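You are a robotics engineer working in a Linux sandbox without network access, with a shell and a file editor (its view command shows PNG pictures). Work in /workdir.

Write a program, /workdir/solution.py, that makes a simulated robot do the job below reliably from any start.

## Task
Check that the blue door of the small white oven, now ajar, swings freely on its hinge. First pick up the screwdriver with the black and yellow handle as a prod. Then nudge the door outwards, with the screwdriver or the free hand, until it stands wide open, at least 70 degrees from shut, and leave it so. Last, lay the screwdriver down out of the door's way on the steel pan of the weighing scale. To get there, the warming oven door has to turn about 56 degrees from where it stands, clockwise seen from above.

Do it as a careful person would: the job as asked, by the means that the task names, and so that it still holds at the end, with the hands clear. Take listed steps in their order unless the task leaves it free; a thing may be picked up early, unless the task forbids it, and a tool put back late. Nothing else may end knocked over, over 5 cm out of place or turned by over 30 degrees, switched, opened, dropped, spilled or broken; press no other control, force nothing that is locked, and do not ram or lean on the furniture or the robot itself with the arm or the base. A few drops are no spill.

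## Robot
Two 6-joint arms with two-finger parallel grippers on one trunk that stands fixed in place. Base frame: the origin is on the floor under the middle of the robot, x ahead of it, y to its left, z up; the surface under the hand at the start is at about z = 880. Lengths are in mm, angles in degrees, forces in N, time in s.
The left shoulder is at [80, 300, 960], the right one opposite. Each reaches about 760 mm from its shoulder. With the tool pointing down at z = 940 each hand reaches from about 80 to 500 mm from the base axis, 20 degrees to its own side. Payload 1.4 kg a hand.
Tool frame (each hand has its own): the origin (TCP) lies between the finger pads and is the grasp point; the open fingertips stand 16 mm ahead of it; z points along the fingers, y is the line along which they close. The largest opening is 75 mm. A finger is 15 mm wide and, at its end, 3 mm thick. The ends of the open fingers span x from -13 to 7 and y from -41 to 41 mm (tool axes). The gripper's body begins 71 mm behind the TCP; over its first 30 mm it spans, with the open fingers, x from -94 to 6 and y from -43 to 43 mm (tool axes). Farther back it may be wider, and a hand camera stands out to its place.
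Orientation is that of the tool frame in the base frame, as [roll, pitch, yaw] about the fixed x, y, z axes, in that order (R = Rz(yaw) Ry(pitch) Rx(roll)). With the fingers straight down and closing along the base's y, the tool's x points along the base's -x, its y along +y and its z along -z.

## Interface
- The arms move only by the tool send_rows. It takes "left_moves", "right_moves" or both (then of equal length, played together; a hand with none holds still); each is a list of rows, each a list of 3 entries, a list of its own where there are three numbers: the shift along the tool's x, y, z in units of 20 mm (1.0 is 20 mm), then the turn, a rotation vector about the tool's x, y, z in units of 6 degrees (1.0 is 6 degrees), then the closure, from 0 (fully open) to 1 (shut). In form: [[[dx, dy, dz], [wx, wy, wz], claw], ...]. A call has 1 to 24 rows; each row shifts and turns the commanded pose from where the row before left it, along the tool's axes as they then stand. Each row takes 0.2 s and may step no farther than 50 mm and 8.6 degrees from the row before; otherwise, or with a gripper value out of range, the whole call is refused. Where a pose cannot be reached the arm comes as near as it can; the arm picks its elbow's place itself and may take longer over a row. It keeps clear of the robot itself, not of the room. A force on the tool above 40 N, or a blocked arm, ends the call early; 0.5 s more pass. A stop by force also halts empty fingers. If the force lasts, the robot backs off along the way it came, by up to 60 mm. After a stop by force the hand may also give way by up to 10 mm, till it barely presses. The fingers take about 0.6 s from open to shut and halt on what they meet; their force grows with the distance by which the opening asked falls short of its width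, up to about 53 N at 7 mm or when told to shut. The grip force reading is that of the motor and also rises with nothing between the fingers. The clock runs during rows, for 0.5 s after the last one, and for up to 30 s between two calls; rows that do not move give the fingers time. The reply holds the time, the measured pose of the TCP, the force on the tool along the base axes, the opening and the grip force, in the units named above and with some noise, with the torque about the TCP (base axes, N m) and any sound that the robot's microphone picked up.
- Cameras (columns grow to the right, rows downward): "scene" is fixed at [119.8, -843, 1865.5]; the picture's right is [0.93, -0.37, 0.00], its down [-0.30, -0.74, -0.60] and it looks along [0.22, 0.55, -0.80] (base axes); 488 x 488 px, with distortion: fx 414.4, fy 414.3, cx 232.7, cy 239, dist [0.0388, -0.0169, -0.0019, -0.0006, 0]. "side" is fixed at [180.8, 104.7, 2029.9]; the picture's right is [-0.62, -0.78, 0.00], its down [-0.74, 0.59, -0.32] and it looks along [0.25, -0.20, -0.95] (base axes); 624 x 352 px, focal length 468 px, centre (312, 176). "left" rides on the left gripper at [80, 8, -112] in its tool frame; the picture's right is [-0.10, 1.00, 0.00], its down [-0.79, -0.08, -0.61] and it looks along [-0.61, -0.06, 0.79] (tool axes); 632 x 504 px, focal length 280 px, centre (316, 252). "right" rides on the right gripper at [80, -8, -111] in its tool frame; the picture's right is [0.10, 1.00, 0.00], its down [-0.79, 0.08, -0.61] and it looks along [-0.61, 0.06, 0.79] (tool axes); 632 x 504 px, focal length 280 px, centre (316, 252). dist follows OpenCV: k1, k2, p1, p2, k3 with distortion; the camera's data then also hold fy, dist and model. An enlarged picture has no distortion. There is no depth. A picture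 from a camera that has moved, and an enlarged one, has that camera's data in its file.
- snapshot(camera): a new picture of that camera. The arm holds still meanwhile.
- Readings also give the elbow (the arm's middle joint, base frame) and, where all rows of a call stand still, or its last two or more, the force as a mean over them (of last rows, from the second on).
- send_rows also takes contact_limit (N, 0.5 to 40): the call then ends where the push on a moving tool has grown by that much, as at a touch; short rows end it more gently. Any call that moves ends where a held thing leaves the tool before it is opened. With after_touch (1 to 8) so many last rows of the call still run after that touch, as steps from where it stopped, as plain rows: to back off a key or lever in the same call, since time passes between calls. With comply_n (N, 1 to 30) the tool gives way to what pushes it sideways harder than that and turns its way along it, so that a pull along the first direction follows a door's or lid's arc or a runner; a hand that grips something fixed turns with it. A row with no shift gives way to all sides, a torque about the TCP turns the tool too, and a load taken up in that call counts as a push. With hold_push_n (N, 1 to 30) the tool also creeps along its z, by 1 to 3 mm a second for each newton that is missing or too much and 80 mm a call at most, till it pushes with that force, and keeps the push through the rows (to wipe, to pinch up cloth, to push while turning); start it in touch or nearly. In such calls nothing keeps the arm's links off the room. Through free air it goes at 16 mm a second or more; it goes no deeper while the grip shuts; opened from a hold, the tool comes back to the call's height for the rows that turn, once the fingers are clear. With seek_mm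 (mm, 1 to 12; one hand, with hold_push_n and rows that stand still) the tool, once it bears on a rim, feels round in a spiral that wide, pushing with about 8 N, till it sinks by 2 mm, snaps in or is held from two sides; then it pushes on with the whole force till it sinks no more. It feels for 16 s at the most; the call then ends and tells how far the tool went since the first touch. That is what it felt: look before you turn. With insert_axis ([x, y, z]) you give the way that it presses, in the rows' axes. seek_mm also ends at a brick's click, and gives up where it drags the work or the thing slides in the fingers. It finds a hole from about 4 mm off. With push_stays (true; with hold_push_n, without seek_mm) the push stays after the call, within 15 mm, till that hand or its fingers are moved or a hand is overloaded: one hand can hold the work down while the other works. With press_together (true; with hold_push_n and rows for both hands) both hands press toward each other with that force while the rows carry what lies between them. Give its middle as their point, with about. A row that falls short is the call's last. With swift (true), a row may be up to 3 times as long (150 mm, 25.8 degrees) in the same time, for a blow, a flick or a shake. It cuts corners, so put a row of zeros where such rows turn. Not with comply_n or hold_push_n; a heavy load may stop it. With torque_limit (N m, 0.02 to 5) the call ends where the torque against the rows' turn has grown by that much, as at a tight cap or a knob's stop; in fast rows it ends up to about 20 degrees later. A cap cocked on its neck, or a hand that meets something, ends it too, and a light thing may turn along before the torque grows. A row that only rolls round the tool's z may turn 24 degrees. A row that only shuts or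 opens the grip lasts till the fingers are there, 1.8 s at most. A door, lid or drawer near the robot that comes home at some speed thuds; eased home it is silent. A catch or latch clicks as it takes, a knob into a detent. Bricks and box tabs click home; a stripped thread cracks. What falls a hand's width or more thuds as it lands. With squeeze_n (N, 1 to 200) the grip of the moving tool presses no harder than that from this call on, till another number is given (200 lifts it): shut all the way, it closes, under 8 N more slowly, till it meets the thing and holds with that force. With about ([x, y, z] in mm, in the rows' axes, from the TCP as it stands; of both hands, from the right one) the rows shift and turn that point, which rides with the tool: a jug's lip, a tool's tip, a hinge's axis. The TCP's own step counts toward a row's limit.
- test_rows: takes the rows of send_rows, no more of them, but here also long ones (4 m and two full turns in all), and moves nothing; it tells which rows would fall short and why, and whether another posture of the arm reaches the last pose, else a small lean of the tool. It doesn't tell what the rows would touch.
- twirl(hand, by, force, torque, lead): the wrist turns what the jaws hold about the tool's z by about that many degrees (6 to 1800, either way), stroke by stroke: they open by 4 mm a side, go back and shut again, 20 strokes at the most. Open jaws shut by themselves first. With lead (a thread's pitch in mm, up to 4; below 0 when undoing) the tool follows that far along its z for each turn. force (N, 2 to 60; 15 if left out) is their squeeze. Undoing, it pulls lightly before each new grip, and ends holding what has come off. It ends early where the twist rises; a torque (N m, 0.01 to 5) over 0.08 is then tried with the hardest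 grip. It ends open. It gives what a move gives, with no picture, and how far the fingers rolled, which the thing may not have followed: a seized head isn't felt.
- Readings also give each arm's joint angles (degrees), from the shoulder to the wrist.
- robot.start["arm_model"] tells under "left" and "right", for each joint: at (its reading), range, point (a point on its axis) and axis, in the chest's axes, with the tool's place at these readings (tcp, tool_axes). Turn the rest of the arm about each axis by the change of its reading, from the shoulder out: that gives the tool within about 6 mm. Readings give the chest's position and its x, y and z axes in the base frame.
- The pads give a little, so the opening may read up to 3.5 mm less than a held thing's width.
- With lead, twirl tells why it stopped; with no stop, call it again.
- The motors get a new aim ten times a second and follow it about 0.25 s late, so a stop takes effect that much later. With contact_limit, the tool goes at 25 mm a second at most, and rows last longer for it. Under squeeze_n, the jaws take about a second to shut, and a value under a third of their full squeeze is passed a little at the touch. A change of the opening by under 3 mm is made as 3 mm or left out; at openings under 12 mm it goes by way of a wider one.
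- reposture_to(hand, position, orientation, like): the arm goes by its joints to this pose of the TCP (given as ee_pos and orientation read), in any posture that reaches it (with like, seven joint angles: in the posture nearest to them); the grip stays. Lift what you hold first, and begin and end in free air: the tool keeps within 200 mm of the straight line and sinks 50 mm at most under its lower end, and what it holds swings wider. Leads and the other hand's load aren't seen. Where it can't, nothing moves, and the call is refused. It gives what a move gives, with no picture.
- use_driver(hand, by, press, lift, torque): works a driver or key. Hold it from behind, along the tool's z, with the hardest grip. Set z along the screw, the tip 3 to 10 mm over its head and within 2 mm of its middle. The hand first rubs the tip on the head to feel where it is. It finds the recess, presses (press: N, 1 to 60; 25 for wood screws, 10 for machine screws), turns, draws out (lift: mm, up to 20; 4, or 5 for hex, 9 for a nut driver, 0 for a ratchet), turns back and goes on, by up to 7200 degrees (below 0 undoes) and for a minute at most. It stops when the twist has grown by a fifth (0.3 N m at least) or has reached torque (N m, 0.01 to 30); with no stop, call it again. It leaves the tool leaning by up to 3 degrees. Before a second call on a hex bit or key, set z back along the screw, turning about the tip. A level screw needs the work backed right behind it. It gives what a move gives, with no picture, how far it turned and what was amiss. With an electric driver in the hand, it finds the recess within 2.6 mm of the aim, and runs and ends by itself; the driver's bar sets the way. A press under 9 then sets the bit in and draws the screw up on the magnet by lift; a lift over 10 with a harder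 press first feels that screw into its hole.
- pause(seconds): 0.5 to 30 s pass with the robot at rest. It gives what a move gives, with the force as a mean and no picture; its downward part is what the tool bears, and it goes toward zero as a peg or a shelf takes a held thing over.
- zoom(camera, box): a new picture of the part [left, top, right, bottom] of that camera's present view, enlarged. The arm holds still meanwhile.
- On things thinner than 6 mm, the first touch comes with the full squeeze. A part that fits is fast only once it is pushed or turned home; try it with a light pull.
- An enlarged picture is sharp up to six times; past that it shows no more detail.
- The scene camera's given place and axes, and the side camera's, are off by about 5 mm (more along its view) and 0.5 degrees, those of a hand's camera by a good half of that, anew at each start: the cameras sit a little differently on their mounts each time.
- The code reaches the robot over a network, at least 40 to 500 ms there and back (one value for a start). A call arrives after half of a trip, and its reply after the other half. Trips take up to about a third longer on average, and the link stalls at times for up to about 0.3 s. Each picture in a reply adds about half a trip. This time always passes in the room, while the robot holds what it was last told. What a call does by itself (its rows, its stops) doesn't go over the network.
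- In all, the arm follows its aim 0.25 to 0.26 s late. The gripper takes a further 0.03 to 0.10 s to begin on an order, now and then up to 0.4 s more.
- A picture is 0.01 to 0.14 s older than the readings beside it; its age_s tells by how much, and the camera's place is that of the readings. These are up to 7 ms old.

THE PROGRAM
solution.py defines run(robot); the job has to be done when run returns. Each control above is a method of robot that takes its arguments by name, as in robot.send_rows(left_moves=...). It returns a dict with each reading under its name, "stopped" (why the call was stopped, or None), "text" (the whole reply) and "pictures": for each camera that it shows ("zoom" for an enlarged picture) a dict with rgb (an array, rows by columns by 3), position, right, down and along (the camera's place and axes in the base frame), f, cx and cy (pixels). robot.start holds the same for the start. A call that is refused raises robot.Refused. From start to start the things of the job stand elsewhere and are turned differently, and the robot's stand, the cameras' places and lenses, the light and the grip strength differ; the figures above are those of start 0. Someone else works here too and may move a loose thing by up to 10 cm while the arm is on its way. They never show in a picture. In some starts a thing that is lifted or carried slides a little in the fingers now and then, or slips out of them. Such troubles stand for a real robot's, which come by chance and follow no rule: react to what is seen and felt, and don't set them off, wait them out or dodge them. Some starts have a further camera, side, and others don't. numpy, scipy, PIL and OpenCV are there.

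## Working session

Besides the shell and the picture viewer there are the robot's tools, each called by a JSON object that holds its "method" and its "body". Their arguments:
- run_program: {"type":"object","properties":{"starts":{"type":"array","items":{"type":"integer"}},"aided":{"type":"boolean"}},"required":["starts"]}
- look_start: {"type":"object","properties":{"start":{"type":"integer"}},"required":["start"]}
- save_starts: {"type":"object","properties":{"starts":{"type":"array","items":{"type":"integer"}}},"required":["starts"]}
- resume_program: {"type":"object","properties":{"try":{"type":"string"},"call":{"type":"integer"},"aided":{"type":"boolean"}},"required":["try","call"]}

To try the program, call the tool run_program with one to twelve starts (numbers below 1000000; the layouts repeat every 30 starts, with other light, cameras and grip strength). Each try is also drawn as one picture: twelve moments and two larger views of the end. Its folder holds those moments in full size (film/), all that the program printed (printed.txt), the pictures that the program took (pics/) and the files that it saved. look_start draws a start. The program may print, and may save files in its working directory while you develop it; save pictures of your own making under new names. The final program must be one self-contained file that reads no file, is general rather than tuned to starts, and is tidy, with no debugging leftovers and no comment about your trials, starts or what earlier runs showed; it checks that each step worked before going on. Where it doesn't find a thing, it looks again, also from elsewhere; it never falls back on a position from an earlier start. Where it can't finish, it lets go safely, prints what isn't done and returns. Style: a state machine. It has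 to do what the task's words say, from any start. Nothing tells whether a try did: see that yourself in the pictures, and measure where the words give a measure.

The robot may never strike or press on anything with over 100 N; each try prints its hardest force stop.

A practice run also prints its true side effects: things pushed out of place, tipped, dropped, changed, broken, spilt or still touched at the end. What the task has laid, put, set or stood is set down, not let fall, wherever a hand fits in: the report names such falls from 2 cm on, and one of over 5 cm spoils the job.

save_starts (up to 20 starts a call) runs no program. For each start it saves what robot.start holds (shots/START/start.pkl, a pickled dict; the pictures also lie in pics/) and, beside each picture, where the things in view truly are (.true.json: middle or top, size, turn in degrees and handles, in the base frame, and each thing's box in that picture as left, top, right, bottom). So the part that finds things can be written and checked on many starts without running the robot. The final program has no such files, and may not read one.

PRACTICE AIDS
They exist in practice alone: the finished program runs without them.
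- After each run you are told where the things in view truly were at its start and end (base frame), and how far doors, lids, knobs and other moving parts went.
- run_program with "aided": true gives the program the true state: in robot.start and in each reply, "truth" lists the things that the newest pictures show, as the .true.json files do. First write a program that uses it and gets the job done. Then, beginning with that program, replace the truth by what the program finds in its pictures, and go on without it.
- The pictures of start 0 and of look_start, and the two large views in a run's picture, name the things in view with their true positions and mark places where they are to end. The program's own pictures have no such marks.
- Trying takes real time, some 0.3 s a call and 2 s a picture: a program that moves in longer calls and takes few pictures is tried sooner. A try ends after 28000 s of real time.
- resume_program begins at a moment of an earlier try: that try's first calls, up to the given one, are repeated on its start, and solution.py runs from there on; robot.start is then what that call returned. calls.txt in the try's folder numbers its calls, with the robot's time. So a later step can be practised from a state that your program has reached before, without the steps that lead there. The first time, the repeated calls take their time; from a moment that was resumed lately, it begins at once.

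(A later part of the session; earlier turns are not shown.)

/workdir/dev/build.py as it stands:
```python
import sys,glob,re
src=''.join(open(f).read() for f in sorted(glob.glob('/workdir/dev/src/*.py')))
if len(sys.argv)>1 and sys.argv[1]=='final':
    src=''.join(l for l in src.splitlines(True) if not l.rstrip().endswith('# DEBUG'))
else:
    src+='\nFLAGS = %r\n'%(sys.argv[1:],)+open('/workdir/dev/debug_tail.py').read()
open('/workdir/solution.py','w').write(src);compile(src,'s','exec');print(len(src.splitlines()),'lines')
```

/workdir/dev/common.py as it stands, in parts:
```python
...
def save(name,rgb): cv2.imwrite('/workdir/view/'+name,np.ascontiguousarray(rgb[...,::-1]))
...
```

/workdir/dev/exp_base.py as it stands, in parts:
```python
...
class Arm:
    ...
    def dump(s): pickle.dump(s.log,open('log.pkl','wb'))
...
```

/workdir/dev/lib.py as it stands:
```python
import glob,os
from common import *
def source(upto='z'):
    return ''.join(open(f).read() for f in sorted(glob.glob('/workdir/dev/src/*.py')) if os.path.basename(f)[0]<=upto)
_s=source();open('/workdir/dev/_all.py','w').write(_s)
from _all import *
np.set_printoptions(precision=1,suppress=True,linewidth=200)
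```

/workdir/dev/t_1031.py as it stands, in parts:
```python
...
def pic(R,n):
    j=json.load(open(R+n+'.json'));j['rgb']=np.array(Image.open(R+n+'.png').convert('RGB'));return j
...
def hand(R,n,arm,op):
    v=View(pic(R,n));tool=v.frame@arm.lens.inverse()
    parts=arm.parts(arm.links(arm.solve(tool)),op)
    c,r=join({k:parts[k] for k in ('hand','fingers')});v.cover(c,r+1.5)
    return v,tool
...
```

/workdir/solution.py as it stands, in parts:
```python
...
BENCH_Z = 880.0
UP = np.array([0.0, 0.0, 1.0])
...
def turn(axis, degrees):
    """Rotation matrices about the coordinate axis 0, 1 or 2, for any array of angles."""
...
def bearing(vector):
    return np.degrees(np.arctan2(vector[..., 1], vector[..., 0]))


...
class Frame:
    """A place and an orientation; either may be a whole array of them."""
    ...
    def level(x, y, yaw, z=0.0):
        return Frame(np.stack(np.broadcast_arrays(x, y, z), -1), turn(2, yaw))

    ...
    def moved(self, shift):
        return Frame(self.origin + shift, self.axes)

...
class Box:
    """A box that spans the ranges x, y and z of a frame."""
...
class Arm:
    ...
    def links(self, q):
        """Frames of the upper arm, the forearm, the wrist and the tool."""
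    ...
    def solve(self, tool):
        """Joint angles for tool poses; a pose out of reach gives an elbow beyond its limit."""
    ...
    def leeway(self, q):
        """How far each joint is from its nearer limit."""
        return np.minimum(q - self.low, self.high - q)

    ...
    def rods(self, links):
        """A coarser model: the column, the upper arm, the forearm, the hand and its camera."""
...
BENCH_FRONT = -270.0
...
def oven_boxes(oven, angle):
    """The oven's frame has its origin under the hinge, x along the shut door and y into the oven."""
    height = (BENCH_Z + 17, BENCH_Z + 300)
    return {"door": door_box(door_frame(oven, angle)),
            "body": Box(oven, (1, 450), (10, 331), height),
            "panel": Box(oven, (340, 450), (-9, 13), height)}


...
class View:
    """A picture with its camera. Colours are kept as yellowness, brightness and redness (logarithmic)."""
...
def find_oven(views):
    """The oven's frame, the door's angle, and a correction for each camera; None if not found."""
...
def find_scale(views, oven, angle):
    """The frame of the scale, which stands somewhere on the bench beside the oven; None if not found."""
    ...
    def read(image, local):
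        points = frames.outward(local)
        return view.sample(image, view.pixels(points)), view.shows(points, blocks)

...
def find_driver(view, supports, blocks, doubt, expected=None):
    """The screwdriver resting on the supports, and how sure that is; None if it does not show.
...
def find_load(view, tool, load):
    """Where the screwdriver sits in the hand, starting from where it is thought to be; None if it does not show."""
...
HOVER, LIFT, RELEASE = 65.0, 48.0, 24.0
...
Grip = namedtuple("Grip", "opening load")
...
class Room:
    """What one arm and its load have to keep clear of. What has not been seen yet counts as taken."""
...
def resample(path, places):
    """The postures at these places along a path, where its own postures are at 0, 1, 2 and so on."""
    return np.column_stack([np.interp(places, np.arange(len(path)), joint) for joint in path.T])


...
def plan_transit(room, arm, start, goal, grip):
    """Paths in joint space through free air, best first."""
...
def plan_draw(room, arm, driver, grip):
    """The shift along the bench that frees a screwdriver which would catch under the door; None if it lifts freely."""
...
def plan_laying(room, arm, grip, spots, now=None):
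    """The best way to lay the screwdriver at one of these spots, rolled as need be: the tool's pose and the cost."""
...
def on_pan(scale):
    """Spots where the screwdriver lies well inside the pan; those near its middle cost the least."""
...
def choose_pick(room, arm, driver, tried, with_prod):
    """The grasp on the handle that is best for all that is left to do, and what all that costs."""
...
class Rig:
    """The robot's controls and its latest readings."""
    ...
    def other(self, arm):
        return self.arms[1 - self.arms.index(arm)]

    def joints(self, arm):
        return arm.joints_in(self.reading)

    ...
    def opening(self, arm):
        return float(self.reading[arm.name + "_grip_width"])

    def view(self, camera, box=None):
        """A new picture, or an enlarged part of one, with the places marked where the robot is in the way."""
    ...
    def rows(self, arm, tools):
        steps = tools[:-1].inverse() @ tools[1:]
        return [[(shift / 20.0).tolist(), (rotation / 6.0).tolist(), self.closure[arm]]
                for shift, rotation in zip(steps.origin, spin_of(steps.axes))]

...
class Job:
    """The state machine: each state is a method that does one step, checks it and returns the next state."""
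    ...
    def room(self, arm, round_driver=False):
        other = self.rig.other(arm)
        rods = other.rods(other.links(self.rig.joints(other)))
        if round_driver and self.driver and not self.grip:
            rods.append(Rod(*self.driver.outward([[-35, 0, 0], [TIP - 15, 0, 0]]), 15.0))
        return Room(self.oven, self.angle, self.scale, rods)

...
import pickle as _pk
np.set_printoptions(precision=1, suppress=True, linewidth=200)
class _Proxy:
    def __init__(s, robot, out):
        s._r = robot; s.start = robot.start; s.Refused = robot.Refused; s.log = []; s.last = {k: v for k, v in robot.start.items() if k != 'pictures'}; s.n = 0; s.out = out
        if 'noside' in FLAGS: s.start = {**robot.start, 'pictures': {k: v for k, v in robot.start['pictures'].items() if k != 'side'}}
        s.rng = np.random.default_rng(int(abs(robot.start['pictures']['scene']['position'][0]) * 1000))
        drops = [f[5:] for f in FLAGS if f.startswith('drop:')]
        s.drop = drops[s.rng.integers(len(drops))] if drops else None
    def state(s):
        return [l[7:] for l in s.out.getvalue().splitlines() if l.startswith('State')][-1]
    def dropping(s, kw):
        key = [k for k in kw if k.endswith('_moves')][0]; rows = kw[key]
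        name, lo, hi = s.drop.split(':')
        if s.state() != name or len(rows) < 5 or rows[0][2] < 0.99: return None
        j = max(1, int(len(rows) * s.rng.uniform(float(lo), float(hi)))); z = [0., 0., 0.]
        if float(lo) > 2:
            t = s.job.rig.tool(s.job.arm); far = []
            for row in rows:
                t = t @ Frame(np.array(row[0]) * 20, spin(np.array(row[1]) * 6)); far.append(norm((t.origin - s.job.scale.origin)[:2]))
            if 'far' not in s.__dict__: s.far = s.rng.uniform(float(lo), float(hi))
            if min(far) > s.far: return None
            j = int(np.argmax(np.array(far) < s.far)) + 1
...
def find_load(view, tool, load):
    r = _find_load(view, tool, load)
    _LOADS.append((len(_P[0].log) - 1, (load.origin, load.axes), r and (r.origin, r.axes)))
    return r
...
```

```bash
cd /workdir/runs/036_start1040; ls film; python3 -c "
from PIL import Image;import glob
f=sorted(glob.glob('film/*'))[:3]
o=Image.new('RGB',(3*400,400))
for i,n in enumerate(f): o.paste(Image.open(n).resize((400,400)),(400*i,0))
o.save('/tmp/b.png')"
```

```text
00_0s.png
01_6s.png
02_18s.png
03_31s.png
04_50s.png
05_63s.png
06_80s.png
07_91s.png
08_108s.png
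09_126s.png
10_149s.png
11_151s.png
```

View /tmp/b.png

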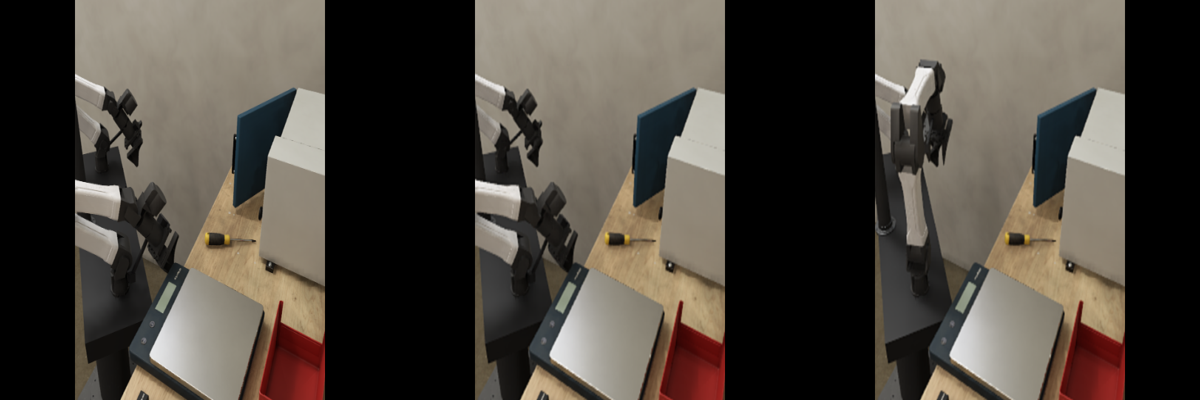

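```bash
cd /workdir/dev; python3 build.py final; cp ../solution.py solution_final_v3.py; grep -nE "DEBUG|LOG|FLAGS|open\(|pickle|start[0-9]|trial [0-9]" ../solution.py; awk 'length>120{print FILENAME": "FNR}' ../solution.py; python3 -m pyflakes ../solution.py 2>&1 | head; grep -n "print(" ../solution.py
sed -n '/def aim/,/def relay/p' ../solution.py
```

```text
1742 lines
1160:def in_the_open(room, arm, with_prod):
1420:        return in_the_open(Room(self.oven, self.angle, self.scale, []), self.finisher(), self.door_needs_push())
1425:    def door_is_open(self):
1429:        return not self.door_is_open() and self.pushes < MOST_PUSHES
1734:        print("Done:" if self.door_is_open() else "Not done:", door)
python3.13: No module named pyflakes
1375:        print("State:", state.__name__)
1379:            print("Setback:", trouble)
1734:        print("Done:" if self.door_is_open() else "Not done:", door)
1736:            print("Done: the screwdriver lies on the pan")
1738:            print("Not done: the screwdriver is", "still in the hand" if self.holding() else "not seen on the pan")
    def aim(self):
        """Brings the fingers over the screwdriver by the hand's own camera; chooses anew if it has been moved."""
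        handle = [[BUTT, 0, 0], [COLLAR_END, 0, 0]]
        for look, tolerance in enumerate((35.0, 15.0, 15.0)):
            seen = self.look_from_hand()
            shift = norm(seen.outward(handle) - self.driver.outward(handle)).max() if seen else np.inf
            moved = shift > tolerance or not self.pick_fits(seen)
            if moved and look > 0:
                check(self.rig.straight(self.arm, self.pick.hover, STEADY))
            if not seen:
                self.tried.append(self.pick.grip.load)
                raise Setback("the screwdriver is not under the hand")
            self.driver = seen
            if moved:
                return self.choose
            tool = self.driver @ self.pick.grip.load.inverse()
            if self.arm.leeway(self.arm.solve(tool)).min() < 1.0:
                tool = Frame(tool.origin, self.pick.hover.axes)
            if look > 0 and norm(np.cross(tool.origin - self.rig.tool(self.arm).origin, retreat(tool))) < 4.0:
                break
            check(self.rig.straight(self.arm, backed_off(tool, HOVER / 2), GENTLE))
        return self.grasp

    def grasp(self):
        """Lets the fingertips down beside the screwdriver until they touch, and shuts them."""
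        arm, rig = self.arm, self.rig
        width, load = self.pick.grip
        tool = self.driver @ load.inverse()
        self.laid = False
        trouble = rig.touch(arm, -retreat(tool), TOUCH_N)
        short = dot(rig.tool(arm).origin - tool.origin, retreat(tool))
        leaning = abs(driver_pose(self.driver)[-1]) > 8.0
        if leaning and short < -12.0:
            trouble = rig.straight(arm, tool, GENTLE)
        if not trouble and short < 18.0:
            rig.set_opening(arm, 0.0)
        if not 0.7 * width - 2.0 < rig.opening(arm) < width + 9.0:
            self.tried.append(load)
            self.let_go(self.pick.opening)
            raise Setback("the fingers have missed the screwdriver")
        self.grip = Grip(rig.opening(arm), load)
        return self.lift

    def lift(self):
        """Lifts the screwdriver, first drawing it out if its blade lies under the door."""
        arm, rig = self.arm, self.rig
        shift = plan_draw(self.room(arm), arm, self.at_rest(self.driver), self.grip)
        if shift is not None:
            check(rig.straight(arm, rig.tool(arm).moved(shift), GENTLE))
        check(rig.straight(arm, backed_off(rig.tool(arm), LIFT), GENTLE))
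        return self.check_grip

    def check_grip(self):
        if not self.check_load() and self.regrips < MOST_REGRIPS:
            return self.regrip
        return self.relay if self.relaying else self.line_up if self.door_needs_push() else self.lay

    def regrip(self):
        """Lays a screwdriver that has slid to the fingertips down again close by, to take it afresh."""
        self.regrips += 1
        near = norm((self.rig.tool(self.arm) @ self.grip.load).origin - self.driver.origin) < 2.0 * LIFT
        lying = near and self.carry_over(Spots(self.at_rest(self.driver)[None], np.zeros(1)))
        if not lying:
            return self.relay
        self.set_down(lying)
        return self.withdraw

    def relay(self):
```

{"method": "run_program", "body": {"starts": [1052,1053,1054,1055,1056,1057,1058,1059,1060,1061]}}

```text
start 1052: the program ran to its end; ended at 93 s after 44 calls; force stops 0; side effects: none; picture: runs/037_start1052/film.png
truly, at the start (base frame, mm): flat screwdriver middle [541.0, -312.0, 895.0], turned -27.0 degrees; warming oven door middle [753.0, -141.0, 1037.0], turned to 30.0 degrees (shut 0.0, open 100.0); parts scale pan top [325.0, -608.0, 930.0], turned 135.0 degrees; scale power key middle [156.0, -523.0, 914.0], slid to -0.0 (shut 0.0, open 2.0); scale tare key middle [120.0, -559.0, 914.0], slid to -0.0 (shut 0.0, open 2.0); parts scale middle [301.0, -583.0, 905.0], turned 135.0 degrees; skirted relay middle [71.0, -679.0, 903.0], turned 135.0 degrees; skirted relay middle [21.0, -728.0, 903.0], turned 135.0 degrees; relay tester middle [131.0, -838.0, 911.0], turned 135.0 degrees; middle checking bench drawer middle [119.0, -826.0, 757.0], slid to 0.0 (shut 0.0, open 465.0); red reject bin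 middle [506.0, -817.0, 942.0], turned 135.0 degrees; warming oven dial middle [622.0, -361.0, 985.0], turned to 0.0 degrees (shut 0.0, open 135.0)
truly, at the end (base frame, mm): flat screwdriver middle [353.0, -590.0, 945.0], turned -13.0 degrees; warming oven door middle [788.0, 13.0, 1037.0], turned to 85.3 degrees (shut 0.0, open 100.0); parts scale pan top [325.0, -608.0, 930.0], turned 135.0 degrees
truly, parts that move: warming oven door turns from 0 (shut) to 100 (open) degrees: 30 at the start, 30 to 85.3 on the way, 85.3 at the end; scale power key slides from 0 (shut) to 2 (open) mm: -0 at the start, -0 to -0 on the way, -0 at the end; scale tare key slides from 0 (shut) to 2 (open) mm: -0 at the start, -0 to -0 on the way, -0 at the end; middle checking bench drawer slides from 0 (shut) to 465 (open) mm: 0 at the start, 0 to 0 on the way, 0 at the end; warming oven dial turns from 0 (shut) to 135 (open) degrees: 0 at the start, 0 to 0 on the way, 0 at the end; left checking bench drawer slides from 0 (shut) to 465 (open) mm: 0 at the start, 0 to 0 on the way, 0 at the end
State: survey
State: assess
State: choose
State: reach
State: aim
State: choose
State: reach
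State: aim
State: grasp
State: lift
State: check_grip
State: line_up
State: push
State: check_door
State: check_grip
State: lay
State: withdraw
State: survey
State: assess
State: report
Done: the door stands 85 degrees from shut
Done: the screwdriver lies on the pan

start 1053: the program ran to its end; ended at 86 s after 41 calls; force stops 0; side effects: none; picture: runs/037_start1053/film.png
truly, at the start (base frame, mm): flat screwdriver middle [473.0, -320.0, 895.0], turned -59.0 degrees; warming oven door middle [753.0, -141.0, 1037.0], turned to 30.0 degrees (shut 0.0, open 100.0); parts scale pan top [400.0, -682.0, 930.0], turned 135.0 degrees; scale power key middle [230.0, -598.0, 914.0], slid to -0.0 (shut 0.0, open 2.0); scale tare key middle [194.0, -633.0, 914.0], slid to -0.0 (shut 0.0, open 2.0); skirted relay middle [71.0, -679.0, 903.0], turned 135.0 degrees; parts scale middle [375.0, -658.0, 905.0], turned 135.0 degrees; skirted relay middle [21.0, -728.0, 903.0], turned 135.0 degrees; relay tester middle [131.0, -838.0, 911.0], turned 135.0 degrees; skirted relay middle [-28.0, -778.0, 903.0], turned 135.0 degrees; warming oven dial middle [622.0, -361.0, 985.0], turned to 0.0 degrees (shut 0.0, open 135.0)
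truly, at the end (base frame, mm): flat screwdriver middle [414.0, -661.0, 945.0], turned 17.0 degrees; warming oven door middle [793.0, 18.0, 1037.0], turned to 87.6 degrees (shut 0.0, open 100.0); parts scale pan top [400.0, -682.0, 930.0], turned 135.0 degrees
truly, parts that move: warming oven door turns from 0 (shut) to 100 (open) degrees: 30 at the start, 30 to 87.6 on the way, 87.6 at the end; scale power key slides from 0 (shut) to 2 (open) mm: -0 at the start, -0 to -0 on the way, -0 at the end; scale tare key slides from 0 (shut) to 2 (open) mm: -0 at the start, -0 to -0 on the way, -0 at the end; warming oven dial turns from 0 (shut) to 135 (open) degrees: 0 at the start, 0 to 0 on the way, 0 at the end; left checking bench drawer slides from 0 (shut) to 465 (open) mm: 0 at the start, 0 to 0 on the way, 0 at the end
State: survey
State: assess
State: choose
State: reach
State: aim
State: grasp
State: lift
State: check_grip
State: line_up
State: push
State: check_door
State: check_grip
State: lay
State: withdraw
State: survey
State: assess
State: report
Done: the door stands 88 degrees from shut
Done: the screwdriver lies on the pan

start 1054: the program ran to its end; ended at 129 s after 63 calls; force stops 0; side effects: none; picture: runs/037_start1054/film.png
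truly, at the start (base frame, mm): flat screwdriver middle [457.0, -451.0, 895.0], turned -43.0 degrees; warming oven door middle [718.0, -176.0, 1037.0], turned to 30.0 degrees (shut 0.0, open 100.0); parts scale pan top [313.0, -666.0, 930.0], turned 135.0 degrees; scale power key middle [143.0, -581.0, 914.0], slid to -0.0 (shut 0.0, open 2.0); scale tare key middle [107.0, -617.0, 914.0], slid to -0.0 (shut 0.0, open 2.0); parts scale middle [288.0, -641.0, 905.0], turned 135.0 degrees; skirted relay middle [35.0, -714.0, 903.0], turned 135.0 degrees; skirted relay middle [-14.0, -764.0, 903.0], turned 135.0 degrees; relay tester middle [95.0, -873.0, 911.0], turned 135.0 degrees; skirted relay middle [-64.0, -813.0, 903.0], turned 135.0 degrees; warming oven dial middle [587.0, -396.0, 985.0], turned to 0.0 degrees (shut 0.0, open 135.0)
truly, at the end (base frame, mm): flat screwdriver middle [318.0, -695.0, 945.0], turned -79.0 degrees; warming oven door middle [755.0, -20.0, 1037.0], turned to 86.4 degrees (shut 0.0, open 100.0); parts scale pan top [313.0, -666.0, 930.0], turned 135.0 degrees
truly, parts that move: warming oven door turns from 0 (shut) to 100 (open) degrees: 30 at the start, 30 to 86.4 on the way, 86.4 at the end; scale power key slides from 0 (shut) to 2 (open) mm: -0 at the start, -0 to -0 on the way, -0 at the end; scale tare key slides from 0 (shut) to 2 (open) mm: -0 at the start, -0 to -0 on the way, -0 at the end; warming oven dial turns from 0 (shut) to 135 (open) degrees: 0 at the start, 0 to 0 on the way, 0 at the end; left checking bench drawer slides from 0 (shut) to 465 (open) mm: 0 at the start, 0 to 0 on the way, 0 at the end; relay test key slides from 0 (shut) to 2 (open) mm: -0 at the start, -0 to -0 on the way, -0 at the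 end
State: survey
State: assess
State: choose
State: reach
State: aim
State: grasp
State: lift
State: check_grip
State: regrip
State: withdraw
State: survey
State: assess
State: choose
State: reach
State: aim
State: grasp
State: lift
State: check_grip
State: line_up
State: push
State: check_door
State: check_grip
State: lay
State: withdraw
State: survey
State: assess
State: report
Done: the door stands 86 degrees from shut
Done: the screwdriver lies on the pan

start 1055: the program ran to its end; ended at 355 s after 206 calls; force stops 0; side effects: none; picture: runs/037_start1055/film.png
truly, at the start (base frame, mm): flat screwdriver middle [609.0, 98.0, 895.0], turned -104.0 degrees; warming oven door middle [632.0, 333.0, 1037.0], turned to 30.0 degrees (shut 0.0, open 100.0); parts scale pan top [735.0, -261.0, 930.0], turned -180.0 degrees; scale power key middle [555.0, -321.0, 914.0], slid to -0.0 (shut 0.0, open 2.0); scale tare key middle [555.0, -371.0, 914.0], slid to -0.0 (shut 0.0, open 2.0); skirted relay middle [530.0, -530.0, 903.0], turned -180.0 degrees; parts scale middle [700.0, -261.0, 905.0], turned -180.0 degrees; skirted relay middle [530.0, -600.0, 903.0], turned -180.0 degrees; left checking bench drawer middle [668.0, 72.0, 757.0], slid to 0.0 (shut 0.0, open 465.0); warming oven dial middle [695.0, 85.0, 985.0], turned to 0.0 degrees (shut 0.0, open 135.0); relay test key middle [625.0, -600.0, 930.0], slid to -0.0 (shut 0.0, open 2.0); skirted relay middle [530.0, -670.0, 903.0], turned -180.0 degrees; relay tester middle [685.0, -600.0, 911.0], turned 180.0 degrees; middle checking bench drawer middle [668.0, -600.0, 757.0], slid to 0.0 (shut 0.0, open 465.0)
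truly, at the end (base frame, mm): flat screwdriver middle [666.0, -248.0, 945.0], turned -82.0 degrees; warming oven door middle [548.0, 464.0, 1037.0], turned to 84.5 degrees (shut 0.0, open 100.0); parts scale pan top [736.0, -261.0, 930.0], turned 180.0 degrees; skirted relay middle [530.0, -530.0, 903.0], turned -180.0 degrees; skirted relay middle [530.0, -600.0, 903.0], turned -180.0 degrees; skirted relay middle [530.0, -670.0, 903.0], turned -180.0 degrees; scale tare key middle [555.0, -371.0, 914.0], slid to -0.0 (shut 0.0, open 2.0); scale power key middle [555.0, -321.0, 914.0], slid to -0.0 (shut 0.0, open 2.0); relay test key middle [625.0, -600.0, 930.0], slid to -0.0 (shut 0.0, open 2.0); tool battery pack middle [540.0, -780.0, 924.0], turned -180.0 degrees
truly, parts that move: warming oven door turns from 0 (shut) to 100 (open) degrees: 30 at the start, 30 to 84.5 on the way, 84.5 at the end; scale power key slides from 0 (shut) to 2 (open) mm: -0 at the start, -0 to -0 on the way, -0 at the end; scale tare key slides from 0 (shut) to 2 (open) mm: -0 at the start, -0 to -0 on the way, -0 at the end; left checking bench drawer slides from 0 (shut) to 465 (open) mm: 0 at the start, 0 to 0 on the way, 0 at the end; warming oven dial turns from 0 (shut) to 135 (open) degrees: 0 at the start, 0 to 0 on the way, 0 at the end; relay test key slides from 0 (shut) to 2 (open) mm: -0 at the start, -0 to -0 on the way, -0 at the end; middle checking bench drawer slides from 0 (shut) to 465 (open) mm: 0 at the start, 0 to 0 on the way, 0 at the end
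State: survey
State: assess
State: choose
State: reach
State: aim
State: grasp
State: lift
State: check_grip
State: regrip
State: withdraw
State: survey
State: assess
State: choose
State: reach
State: aim
State: grasp
State: lift
State: check_grip
State: relay
State: withdraw
State: survey
State: assess
State: choose
State: reach
State: aim
State: grasp
State: lift
Setback: stopped in row 8 (right hand): the held thing left the tool; the commanded pose is now the measured one
State: recover
State: withdraw
State: survey
State: assess
State: choose
State: reach
State: aim
State: grasp
State: lift
State: check_grip
State: line_up
Setback: stopped in row 8 (right hand): the held thing left the tool; the commanded pose is now the measured one
State: recover
State: withdraw
State: survey
State: assess
State: choose
State: reach
State: aim
State: choose
State: reach
State: aim
State: grasp
State: lift
State: check_grip
State: line_up
State: regrip
State: relay
State: withdraw
State: survey
State: assess
State: choose
State: reach
State: aim
State: grasp
State: lift
State: check_grip
State: relay
State: withdraw
State: survey
State: assess
State: choose
State: reach
State: aim
State: grasp
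State: lift
State: check_grip
State: line_up
State: push
State: check_door
State: check_grip
State: lay
State: withdraw
State: survey
State: assess
State: report
Done: the door stands 85 degrees from shut
Done: the screwdriver lies on the pan

start 1056: the program ran to its end; ended at 75 s after 40 calls; force stops 0; side effects: none; picture: runs/037_start1056/film.png
truly, at the start (base frame, mm): flat screwdriver middle [436.0, -413.0, 895.0], turned -167.0 degrees; warming oven door middle [753.0, -212.0, 1037.0], turned to 30.0 degrees (shut 0.0, open 100.0); parts scale pan top [308.0, -661.0, 930.0], turned 135.0 degrees; scale power key middle [138.0, -576.0, 914.0], slid to -0.0 (shut 0.0, open 2.0); scale tare key middle [103.0, -612.0, 914.0], slid to -0.0 (shut 0.0, open 2.0); parts scale middle [283.0, -636.0, 905.0], turned 135.0 degrees; skirted relay middle [71.0, -750.0, 903.0], turned 135.0 degrees; skirted relay middle [21.0, -799.0, 903.0], turned 135.0 degrees; skirted relay middle [-28.0, -849.0, 903.0], turned 135.0 degrees; relay tester middle [131.0, -909.0, 911.0], turned 135.0 degrees
truly, at the end (base frame, mm): flat screwdriver middle [293.0, -623.0, 945.0], turned 77.0 degrees; warming oven door middle [791.0, -55.0, 1037.0], turned to 86.6 degrees (shut 0.0, open 100.0); parts scale pan top [308.0, -661.0, 930.0], turned 135.0 degrees
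truly, parts that move: warming oven door turns from 0 (shut) to 100 (open) degrees: 30 at the start, 30 to 86.6 on the way, 86.6 at the end; scale power key slides from 0 (shut) to 2 (open) mm: -0 at the start, -0 to -0 on the way, -0 at the end; scale tare key slides from 0 (shut) to 2 (open) mm: -0 at the start, -0 to -0 on the way, -0 at the end; warming oven dial turns from 0 (shut) to 135 (open) degrees: 0 at the start, 0 to 0 on the way, 0 at the end; left checking bench drawer slides from 0 (shut) to 465 (open) mm: 0 at the start, 0 to 0 on the way, 0 at the end; middle checking bench drawer slides from 0 (shut) to 465 (open) mm: 0 at the start, 0 to 0 on the way, 0 at the end; relay test key slides from 0 (shut) to 2 (open) mm: -0 at the start, -0 to -0 on the way, -0 at the end
State: survey
State: assess
State: choose
State: reach
State: aim
State: grasp
State: lift
State: check_grip
State: line_up
State: push
State: check_door
State: check_grip
State: lay
State: withdraw
State: survey
State: assess
State: report
Done: the door stands 87 degrees from shut
Done: the screwdriver lies on the pan

start 1057: the program ran to its end; ended at 78 s after 41 calls; force stops 0; side effects: none; picture: runs/037_start1057/film.png
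truly, at the start (base frame, mm): flat screwdriver middle [470.0, -354.0, 895.0], turned 44.0 degrees; warming oven door middle [753.0, -141.0, 1037.0], turned to 30.0 degrees (shut 0.0, open 100.0); parts scale pan top [410.0, -693.0, 930.0], turned 135.0 degrees; scale power key middle [240.0, -608.0, 914.0], slid to -0.0 (shut 0.0, open 2.0); scale tare key middle [205.0, -643.0, 914.0], slid to -0.0 (shut 0.0, open 2.0); skirted relay middle [71.0, -679.0, 903.0], turned 135.0 degrees; parts scale middle [385.0, -668.0, 905.0], turned 135.0 degrees; skirted relay middle [21.0, -728.0, 903.0], turned 135.0 degrees; relay tester middle [131.0, -838.0, 911.0], turned 135.0 degrees; skirted relay middle [-28.0, -778.0, 903.0], turned 135.0 degrees; middle checking bench drawer middle [119.0, -826.0, 757.0], slid to 0.0 (shut 0.0, open 465.0)
truly, at the end (base frame, mm): flat screwdriver middle [428.0, -673.0, 945.0], turned 11.0 degrees; warming oven door middle [792.0, 18.0, 1037.0], turned to 87.4 degrees (shut 0.0, open 100.0); parts scale pan top [410.0, -693.0, 930.0], turned 135.0 degrees
truly, parts that move: warming oven door turns from 0 (shut) to 100 (open) degrees: 30 at the start, 30 to 87.4 on the way, 87.4 at the end; scale power key slides from 0 (shut) to 2 (open) mm: -0 at the start, -0 to -0 on the way, -0 at the end; scale tare key slides from 0 (shut) to 2 (open) mm: -0 at the start, -0 to -0 on the way, -0 at the end; middle checking bench drawer slides from 0 (shut) to 465 (open) mm: 0 at the start, 0 to 0 on the way, 0 at the end; warming oven dial turns from 0 (shut) to 135 (open) degrees: 0 at the start, 0 to 0 on the way, 0 at the end; left checking bench drawer slides from 0 (shut) to 465 (open) mm: 0 at the start, 0 to 0 on the way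, 0 at the end
State: survey
State: assess
State: choose
State: reach
State: aim
State: grasp
State: lift
State: check_grip
State: line_up
State: push
State: check_door
State: check_grip
State: lay
State: withdraw
State: survey
State: assess
State: report
Done: the door stands 87 degrees from shut
Done: the screwdriver lies on the pan

start 1058: the program ran to its end; ended at 78 s after 40 calls; force stops 0; side effects: none; picture: runs/037_start1058/film.png
truly, at the start (base frame, mm): flat screwdriver middle [374.0, -473.0, 895.0], turned -47.0 degrees; warming oven door middle [683.0, -212.0, 1037.0], turned to 30.0 degrees (shut 0.0, open 100.0); parts scale pan top [232.0, -656.0, 930.0], turned 135.0 degrees; scale power key middle [62.0, -571.0, 914.0], slid to -0.0 (shut 0.0, open 2.0); parts scale middle [207.0, -631.0, 905.0], turned 135.0 degrees; scale tare key middle [27.0, -607.0, 914.0], slid to -0.0 (shut 0.0, open 2.0); skirted relay middle [0.0, -750.0, 903.0], turned 135.0 degrees; skirted relay middle [-49.0, -799.0, 903.0], turned 135.0 degrees; relay tester middle [60.0, -909.0, 911.0], turned 135.0 degrees; warming oven dial middle [552.0, -432.0, 985.0], turned to 0.0 degrees (shut 0.0, open 135.0); skirted relay middle [-99.0, -849.0, 903.0], turned 135.0 degrees; red reject bin middle [412.0, -865.0, 942.0], turned 135.0 degrees; left checking bench drawer middle [523.0, -421.0, 757.0], slid to 0.0 (shut 0.0, open 465.0)
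truly, at the end (base frame, mm): flat screwdriver middle [265.0, -658.0, 945.0], turned 17.0 degrees; warming oven door middle [720.0, -55.0, 1037.0], turned to 86.5 degrees (shut 0.0, open 100.0); parts scale pan top [232.0, -656.0, 930.0], turned 135.0 degrees
truly, parts that move: warming oven door turns from 0 (shut) to 100 (open) degrees: 30 at the start, 30 to 86.5 on the way, 86.5 at the end; scale power key slides from 0 (shut) to 2 (open) mm: -0 at the start, -0 to -0 on the way, -0 at the end; scale tare key slides from 0 (shut) to 2 (open) mm: -0 at the start, -0 to -0 on the way, -0 at the end; warming oven dial turns from 0 (shut) to 135 (open) degrees: 0 at the start, 0 to 0 on the way, 0 at the end; left checking bench drawer slides from 0 (shut) to 465 (open) mm: 0 at the start, 0 to 0 on the way, 0 at the end
State: survey
State: assess
State: choose
State: reach
State: aim
State: grasp
State: lift
State: check_grip
State: line_up
State: push
State: check_door
State: check_grip
State: lay
State: withdraw
State: survey
State: assess
State: report
Done: the door stands 87 degrees from shut
Done: the screwdriver lies on the pan

start 1059: the program ran to its end; ended at 87 s after 39 calls; force stops 0; side effects: none; picture: runs/037_start1059/film.png
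truly, at the start (base frame, mm): flat screwdriver middle [578.0, -363.0, 895.0], turned 24.0 degrees; warming oven door middle [753.0, -141.0, 1037.0], turned to 30.0 degrees (shut 0.0, open 100.0); parts scale pan top [405.0, -634.0, 930.0], turned 135.0 degrees; scale power key middle [235.0, -549.0, 914.0], slid to -0.0 (shut 0.0, open 2.0); scale tare key middle [200.0, -585.0, 914.0], slid to -0.0 (shut 0.0, open 2.0); skirted relay middle [71.0, -679.0, 903.0], turned 135.0 degrees; parts scale middle [380.0, -610.0, 905.0], turned 135.0 degrees; relay tester middle [131.0, -838.0, 911.0], turned 135.0 degrees; skirted relay middle [-28.0, -778.0, 903.0], turned 135.0 degrees
truly, at the end (base frame, mm): flat screwdriver middle [420.0, -658.0, 945.0], turned -76.0 degrees; warming oven door middle [791.0, 16.0, 1037.0], turned to 86.4 degrees (shut 0.0, open 100.0); parts scale pan top [405.0, -634.0, 930.0], turned 135.0 degrees
truly, parts that move: warming oven door turns from 0 (shut) to 100 (open) degrees: 30 at the start, 30 to 86.4 on the way, 86.4 at the end; scale power key slides from 0 (shut) to 2 (open) mm: -0 at the start, -0 to -0 on the way, -0 at the end; scale tare key slides from 0 (shut) to 2 (open) mm: -0 at the start, -0 to -0 on the way, -0 at the end; warming oven dial turns from 0 (shut) to 135 (open) degrees: 0 at the start, 0 to 0 on the way, 0 at the end; left checking bench drawer slides from 0 (shut) to 465 (open) mm: 0 at the start, 0 to 0 on the way, 0 at the end
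State: survey
State: assess
State: choose
State: reach
State: aim
State: grasp
State: lift
State: check_grip
State: line_up
State: push
State: check_door
State: check_grip
State: lay
State: withdraw
State: survey
State: assess
State: report
Done: the door stands 87 degrees from shut
Done: the screwdriver lies on the pan

start 1060: the program ran to its end; ended at 73 s after 40 calls; force stops 0; side effects: none; picture: runs/037_start1060/film.png
truly, at the start (base frame, mm): flat screwdriver middle [446.0, -385.0, 895.0], turned 109.0 degrees; warming oven door middle [718.0, -176.0, 1037.0], turned to 30.0 degrees (shut 0.0, open 100.0); parts scale pan top [304.0, -658.0, 930.0], turned 135.0 degrees; scale power key middle [134.0, -573.0, 914.0], slid to -0.0 (shut 0.0, open 2.0); scale tare key middle [99.0, -608.0, 914.0], slid to -0.0 (shut 0.0, open 2.0); parts scale middle [279.0, -633.0, 905.0], turned 135.0 degrees; skirted relay middle [35.0, -714.0, 903.0], turned 135.0 degrees; skirted relay middle [-14.0, -764.0, 903.0], turned 135.0 degrees; relay tester middle [95.0, -873.0, 911.0], turned 135.0 degrees; skirted relay middle [-64.0, -813.0, 903.0], turned 135.0 degrees; warming oven dial middle [587.0, -396.0, 985.0], turned to 0.0 degrees (shut 0.0, open 135.0)
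truly, at the end (base frame, mm): flat screwdriver middle [316.0, -630.0, 945.0], turned 14.0 degrees; warming oven door middle [753.0, -23.0, 1037.0], turned to 85.2 degrees (shut 0.0, open 100.0); parts scale pan top [304.0, -658.0, 930.0], turned 135.0 degrees
truly, parts that move: warming oven door turns from 0 (shut) to 100 (open) degrees: 30 at the start, 30 to 85.2 on the way, 85.2 at the end; scale power key slides from 0 (shut) to 2 (open) mm: -0 at the start, -0 to -0 on the way, -0 at the end; scale tare key slides from 0 (shut) to 2 (open) mm: -0 at the start, -0 to -0 on the way, -0 at the end; warming oven dial turns from 0 (shut) to 135 (open) degrees: 0 at the start, 0 to 0 on the way, 0 at the end; left checking bench drawer slides from 0 (shut) to 465 (open) mm: 0 at the start, 0 to 0 on the way, 0 at the end
State: survey
State: assess
State: choose
State: reach
State: aim
State: grasp
State: lift
State: check_grip
State: line_up
State: push
State: check_door
State: check_grip
State: lay
State: withdraw
State: survey
State: assess
State: report
Done: the door stands 85 degrees from shut
Done: the screwdriver lies on the pan

start 1061: the program ran to its end; ended at 181 s after 296 calls; force stops 0; side effects: none; picture: runs/037_start1061/film.png
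truly, at the start (base frame, mm): flat screwdriver middle [513.0, -324.0, 895.0], turned -111.0 degrees; warming oven door middle [753.0, -141.0, 1037.0], turned to 30.0 degrees (shut 0.0, open 100.0); parts scale pan top [360.0, -643.0, 930.0], turned 135.0 degrees; scale power key middle [190.0, -558.0, 914.0], slid to -0.0 (shut 0.0, open 2.0); scale tare key middle [155.0, -593.0, 914.0], slid to -0.0 (shut 0.0, open 2.0); parts scale middle [335.0, -618.0, 905.0], turned 135.0 degrees; skirted relay middle [71.0, -679.0, 903.0], turned 135.0 degrees; skirted relay middle [21.0, -728.0, 903.0], turned 135.0 degrees; relay test key middle [88.0, -795.0, 930.0], slid to -0.0 (shut 0.0, open 2.0); relay tester middle [131.0, -838.0, 911.0], turned 135.0 degrees; skirted relay middle [-28.0, -778.0, 903.0], turned 135.0 degrees; middle checking bench drawer middle [119.0, -826.0, 757.0], slid to 0.0 (shut 0.0, open 465.0); warming oven dial middle [622.0, -361.0, 985.0], turned to 0.0 degrees (shut 0.0, open 135.0)
truly, at the end (base frame, mm): flat screwdriver middle [546.0, -228.0, 892.0], turned 58.0 degrees; warming oven door middle [781.0, 4.0, 1037.0], turned to 81.2 degrees (shut 0.0, open 100.0); parts scale pan top [360.0, -643.0, 930.0], turned 135.0 degrees
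truly, parts that move: warming oven door turns from 0 (shut) to 100 (open) degrees: 30 at the start, 30 to 81.2 on the way, 81.2 at the end; scale power key slides from 0 (shut) to 2 (open) mm: -0 at the start, -0 to -0 on the way, -0 at the end; scale tare key slides from 0 (shut) to 2 (open) mm: -0 at the start, -0 to -0 on the way, -0 at the end; relay test key slides from 0 (shut) to 2 (open) mm: -0 at the start, -0 to -0 on the way, -0 at the end; middle checking bench drawer slides from 0 (shut) to 465 (open) mm: 0 at the start, 0 to 0 on the way, 0 at the end; warming oven dial turns from 0 (shut) to 135 (open) degrees: 0 at the start, 0 to 0 on the way, 0 at the end; left checking bench drawer slides from 0 (shut) to 465 (open) mm: 0 at the start, 0 to 0 on the way, 0 at the end
State: survey
State: assess
State: choose
State: reach
State: aim
State: grasp
State: lift
State: check_grip
State: line_up
State: push
State: check_door
State: check_grip
State: regrip
State: relay
Setback: stopped in row 8 (right hand): the held thing left the tool; the commanded pose is now the measured one
State: recover
State: withdraw
State: survey
State: assess
State: choose
State: reach
State: aim
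State: grasp
State: lift
State: check_grip
State: lay
Setback: there is no free way for the right arm
State: recover
State: check_door
State: check_grip
State: lay
Setback: there is no free way for the right arm
State: recover
State: check_door
State: check_grip
State: lay
Setback: there is no free way for the right arm
State: recover
State: check_door
State: check_grip
State: lay
Setback: there is no free way for the right arm
State: recover
State: check_door
State: check_grip
State: lay
Setback: there is no free way for the right arm
State: recover
State: check_door
State: check_grip
State: lay
Setback: there is no free way for the right arm
State: recover
State: check_door
State: check_grip
State: lay
Setback: there is no free way for the right arm
State: recover
State: check_door
State: check_grip
State: lay
Setback: there is no free way for the right arm
State: recover
State: check_door
State: check_grip
State: lay
Setback: there is no free way for the right arm
State: recover
State: check_door
State: check_grip
State: lay
Setback: there is no free way for the right arm
State: recover
State: check_door
State: check_grip
State: lay
Setback: there is no free way for the right arm
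State: recover
State: check_door
State: check_grip
State: lay
Setback: there is no free way for the right arm
State: give_up
State: relay
State: withdraw
State: report
Done: the door stands 81 degrees from shut
Not done: the screwdriver is not seen on the pan
```

{"method": "save_starts", "body": {"starts": [1061]}}

```text
shots/1061: start.pkl, pics/000_scene.true.json, pics/000_right.true.json, pics/000_left.true.json, pics/000_side.true.json
```

```bash
cd /workdir/runs/037_start1061; ls pics | grep png | head -34 | tr '\n' ' '; echo; sed -n 40,92p calls.txt | awk '{printf "%s:%s ", $1, substr($4,1,4)}'
```

```text
000_left.png 000_right.png 000_scene.png 000_side.png 001_scene.png 002_side.png 007_right.png 010_right.png 016_right.png 023_right.png 030_scene.png 031_side.png 032_right.png 042_scene.png 043_side.png 048_right.png 051_right.png 057_right.png 077_scene.png 078_side.png 079_right.png 097_scene.png 098_side.png 099_right.png 118_scene.png 119_side.png 120_right.png 137_scene.png 138_side.png 139_right.png 157_scene.png 158_side.png 159_right.png 177_scene.png 
40:send 41:snap 42:send 43:send 44:send 45:send 46:snap 47:test 48:test 49:test 50:test 51:test 52:test 53:test 54:test 55:test 56:test 57:test 58:test 59:test 60:test 61:test 62:test 63:test 64:test 65:snap 66:snap 67:snap 68:test 69:test 70:test 71:test 72:test 73:test 74:test 75:test 76:test 77:test 78:test 79:test 80:test 81:test 82:test 83:test 84:snap 85:snap 86:snap 87:test 88:test 89:test 90:test 91:test 92:test 
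```

View /workdir/runs/037_start1061/film.png

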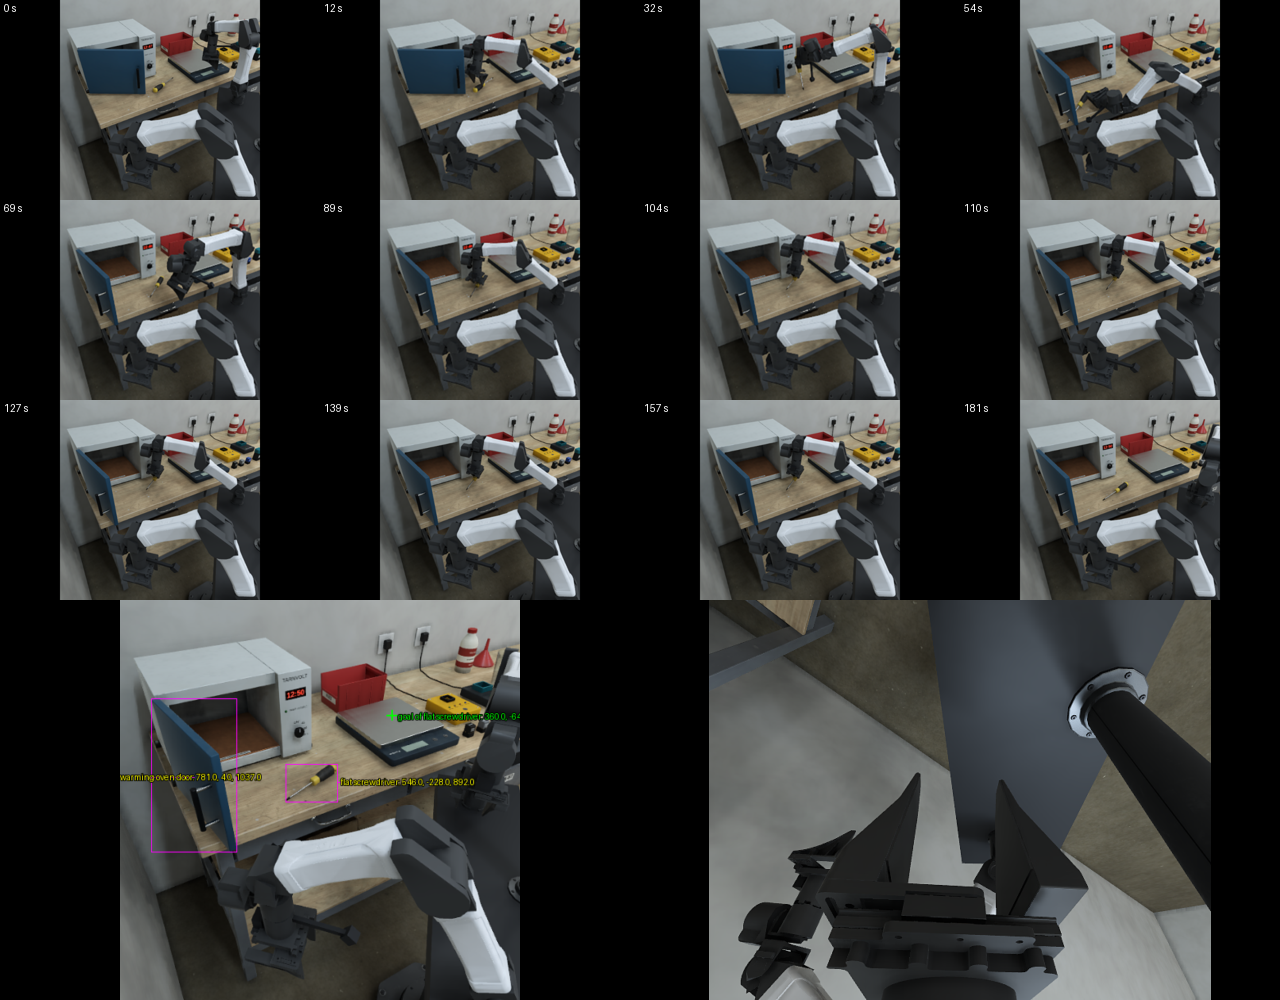

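```bash
cd /workdir/dev; python3 -c "import lib"; python3 - <<'EOF'
import pickle,base64,zlib
st=pickle.load(open('/workdir/shots/1061/start.pkl','rb'))
import numpy as np
def plain(x):
    if isinstance(x,dict): return {k:plain(v) for k,v in x.items() if k not in('rgb','truth')}
    if isinstance(x,np.ndarray): return x.tolist()
    return x
src=open('/workdir/dev/solution_final_v3.py').read()+'\nST='+repr(plain(st))+'''
np.set_printoptions(precision=1, suppress=True, linewidth=200)
def run(robot):
    class P:
        start=ST;Refused=robot.Refused
        def __getattr__(s,n): return getattr(robot,n)
    J=Job(P());rig=J.rig;rig.reading=robot.pause(seconds=0.5);arm=J.arm=rig.arms[0];rig.closure[arm]=1.0
    J.oven=Frame.level(837.0,3.0,-135.0)
    hinge=np.array([753.,-141.,0])-167*turn(2,-135-30)[:,0]*1
    J.oven=Frame.level(*(np.array([753.,-141.])-167*turn(2,-45-30-90+45)[:2,0]),-90)
    J.oven=None
    import pickle
    pickle.dump(rig.reading,open('reading.pkl','wb'))
    o=Frame.level(*OVEN);J.oven=o;J.angle=81.;J.scale=Frame.level(*SCALE);J.pushes=1
    print('q',rig.joints(arm),rig.tool(arm).origin,rig.opening(arm))
    load=Frame(*LOAD);J.grip=Grip(rig.opening(arm),load)
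    tool,c=plan_laying(J.room(arm),arm,J.grip,on_pan(J.scale),rig.joints(arm));goal=arm.solve(tool.moved(LIFT*UP));print('goal',goal,c,arm.leeway(goal))
    for k,path in zip(range(2),plan_transit(J.room(arm),arm,rig.joints(arm),goal,J.grip)):
        tools = arm.tool(resample(path, np.linspace(0, len(path) - 1, 25)))
        print(resample(path, np.linspace(0, len(path) - 1, 7)));print(robot.test_rows(right_moves=rig.rows(arm,tools))['text'][:700])
'''
from t_1031 import *
class Fk:
    start=st
    def snapshot(s,camera): return st
rig=Rig(Fk());views=[rig.view(c) for c in rig.fixed_cameras];o,a,cor=find_oven(views)
for v,c in zip(views,cor): v.frame=c@v.frame
S=find_scale(views,o,a);arm=rig.arms[0];R='/workdir/runs/037_start1061/pics/'
sup=[Box(o,(-20,950),(BENCH_FRONT,200),(0,BENCH_Z))];bl=list(oven_boxes(o,81).values())
D=find_driver(View(pic(R,'042_scene'),cor[0]),sup,bl,(2.,1.5))[0];other=rig.arms[1];room=Room(o,81,S,other.rods(other.links(rig.joints(other))))
pk,c=choose_pick(room,arm,D,[],False);print('pick',pk.cost,c,pk.grip.load.origin,pk.grip.load.axes[:,0])
v,tool=hand(R,'057_right',arm,32.);L=find_load(v,tool,pk.grip.load);print(L.origin,L.axes[:,0],arm.solve(tool))
src+=f'OVEN={[*o.origin[:2].tolist(),float(bearing(o.axes[:,0]))]}\nSCALE={[*S.origin[:2].tolist(),float(bearing(S.axes[:,0]))]}\nLOAD={[L.origin.tolist(),L.axes.tolist()]}\n'
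open('/workdir/solution.py','w').write(src)
EOF
```

```text
pick 1.872588579884788 2.620053407790321 [ 4.  -0.   6.5] [-1.  0.  0.]
  load fit [ 0.9  4.   2.8 -1.9 -0.5] 0.82 84 0.77 /
[3.4 0.1 2.3] [-1. -0.  0.] [  0.7  50.1  39.9  80.1  86.9 -82.4]
```

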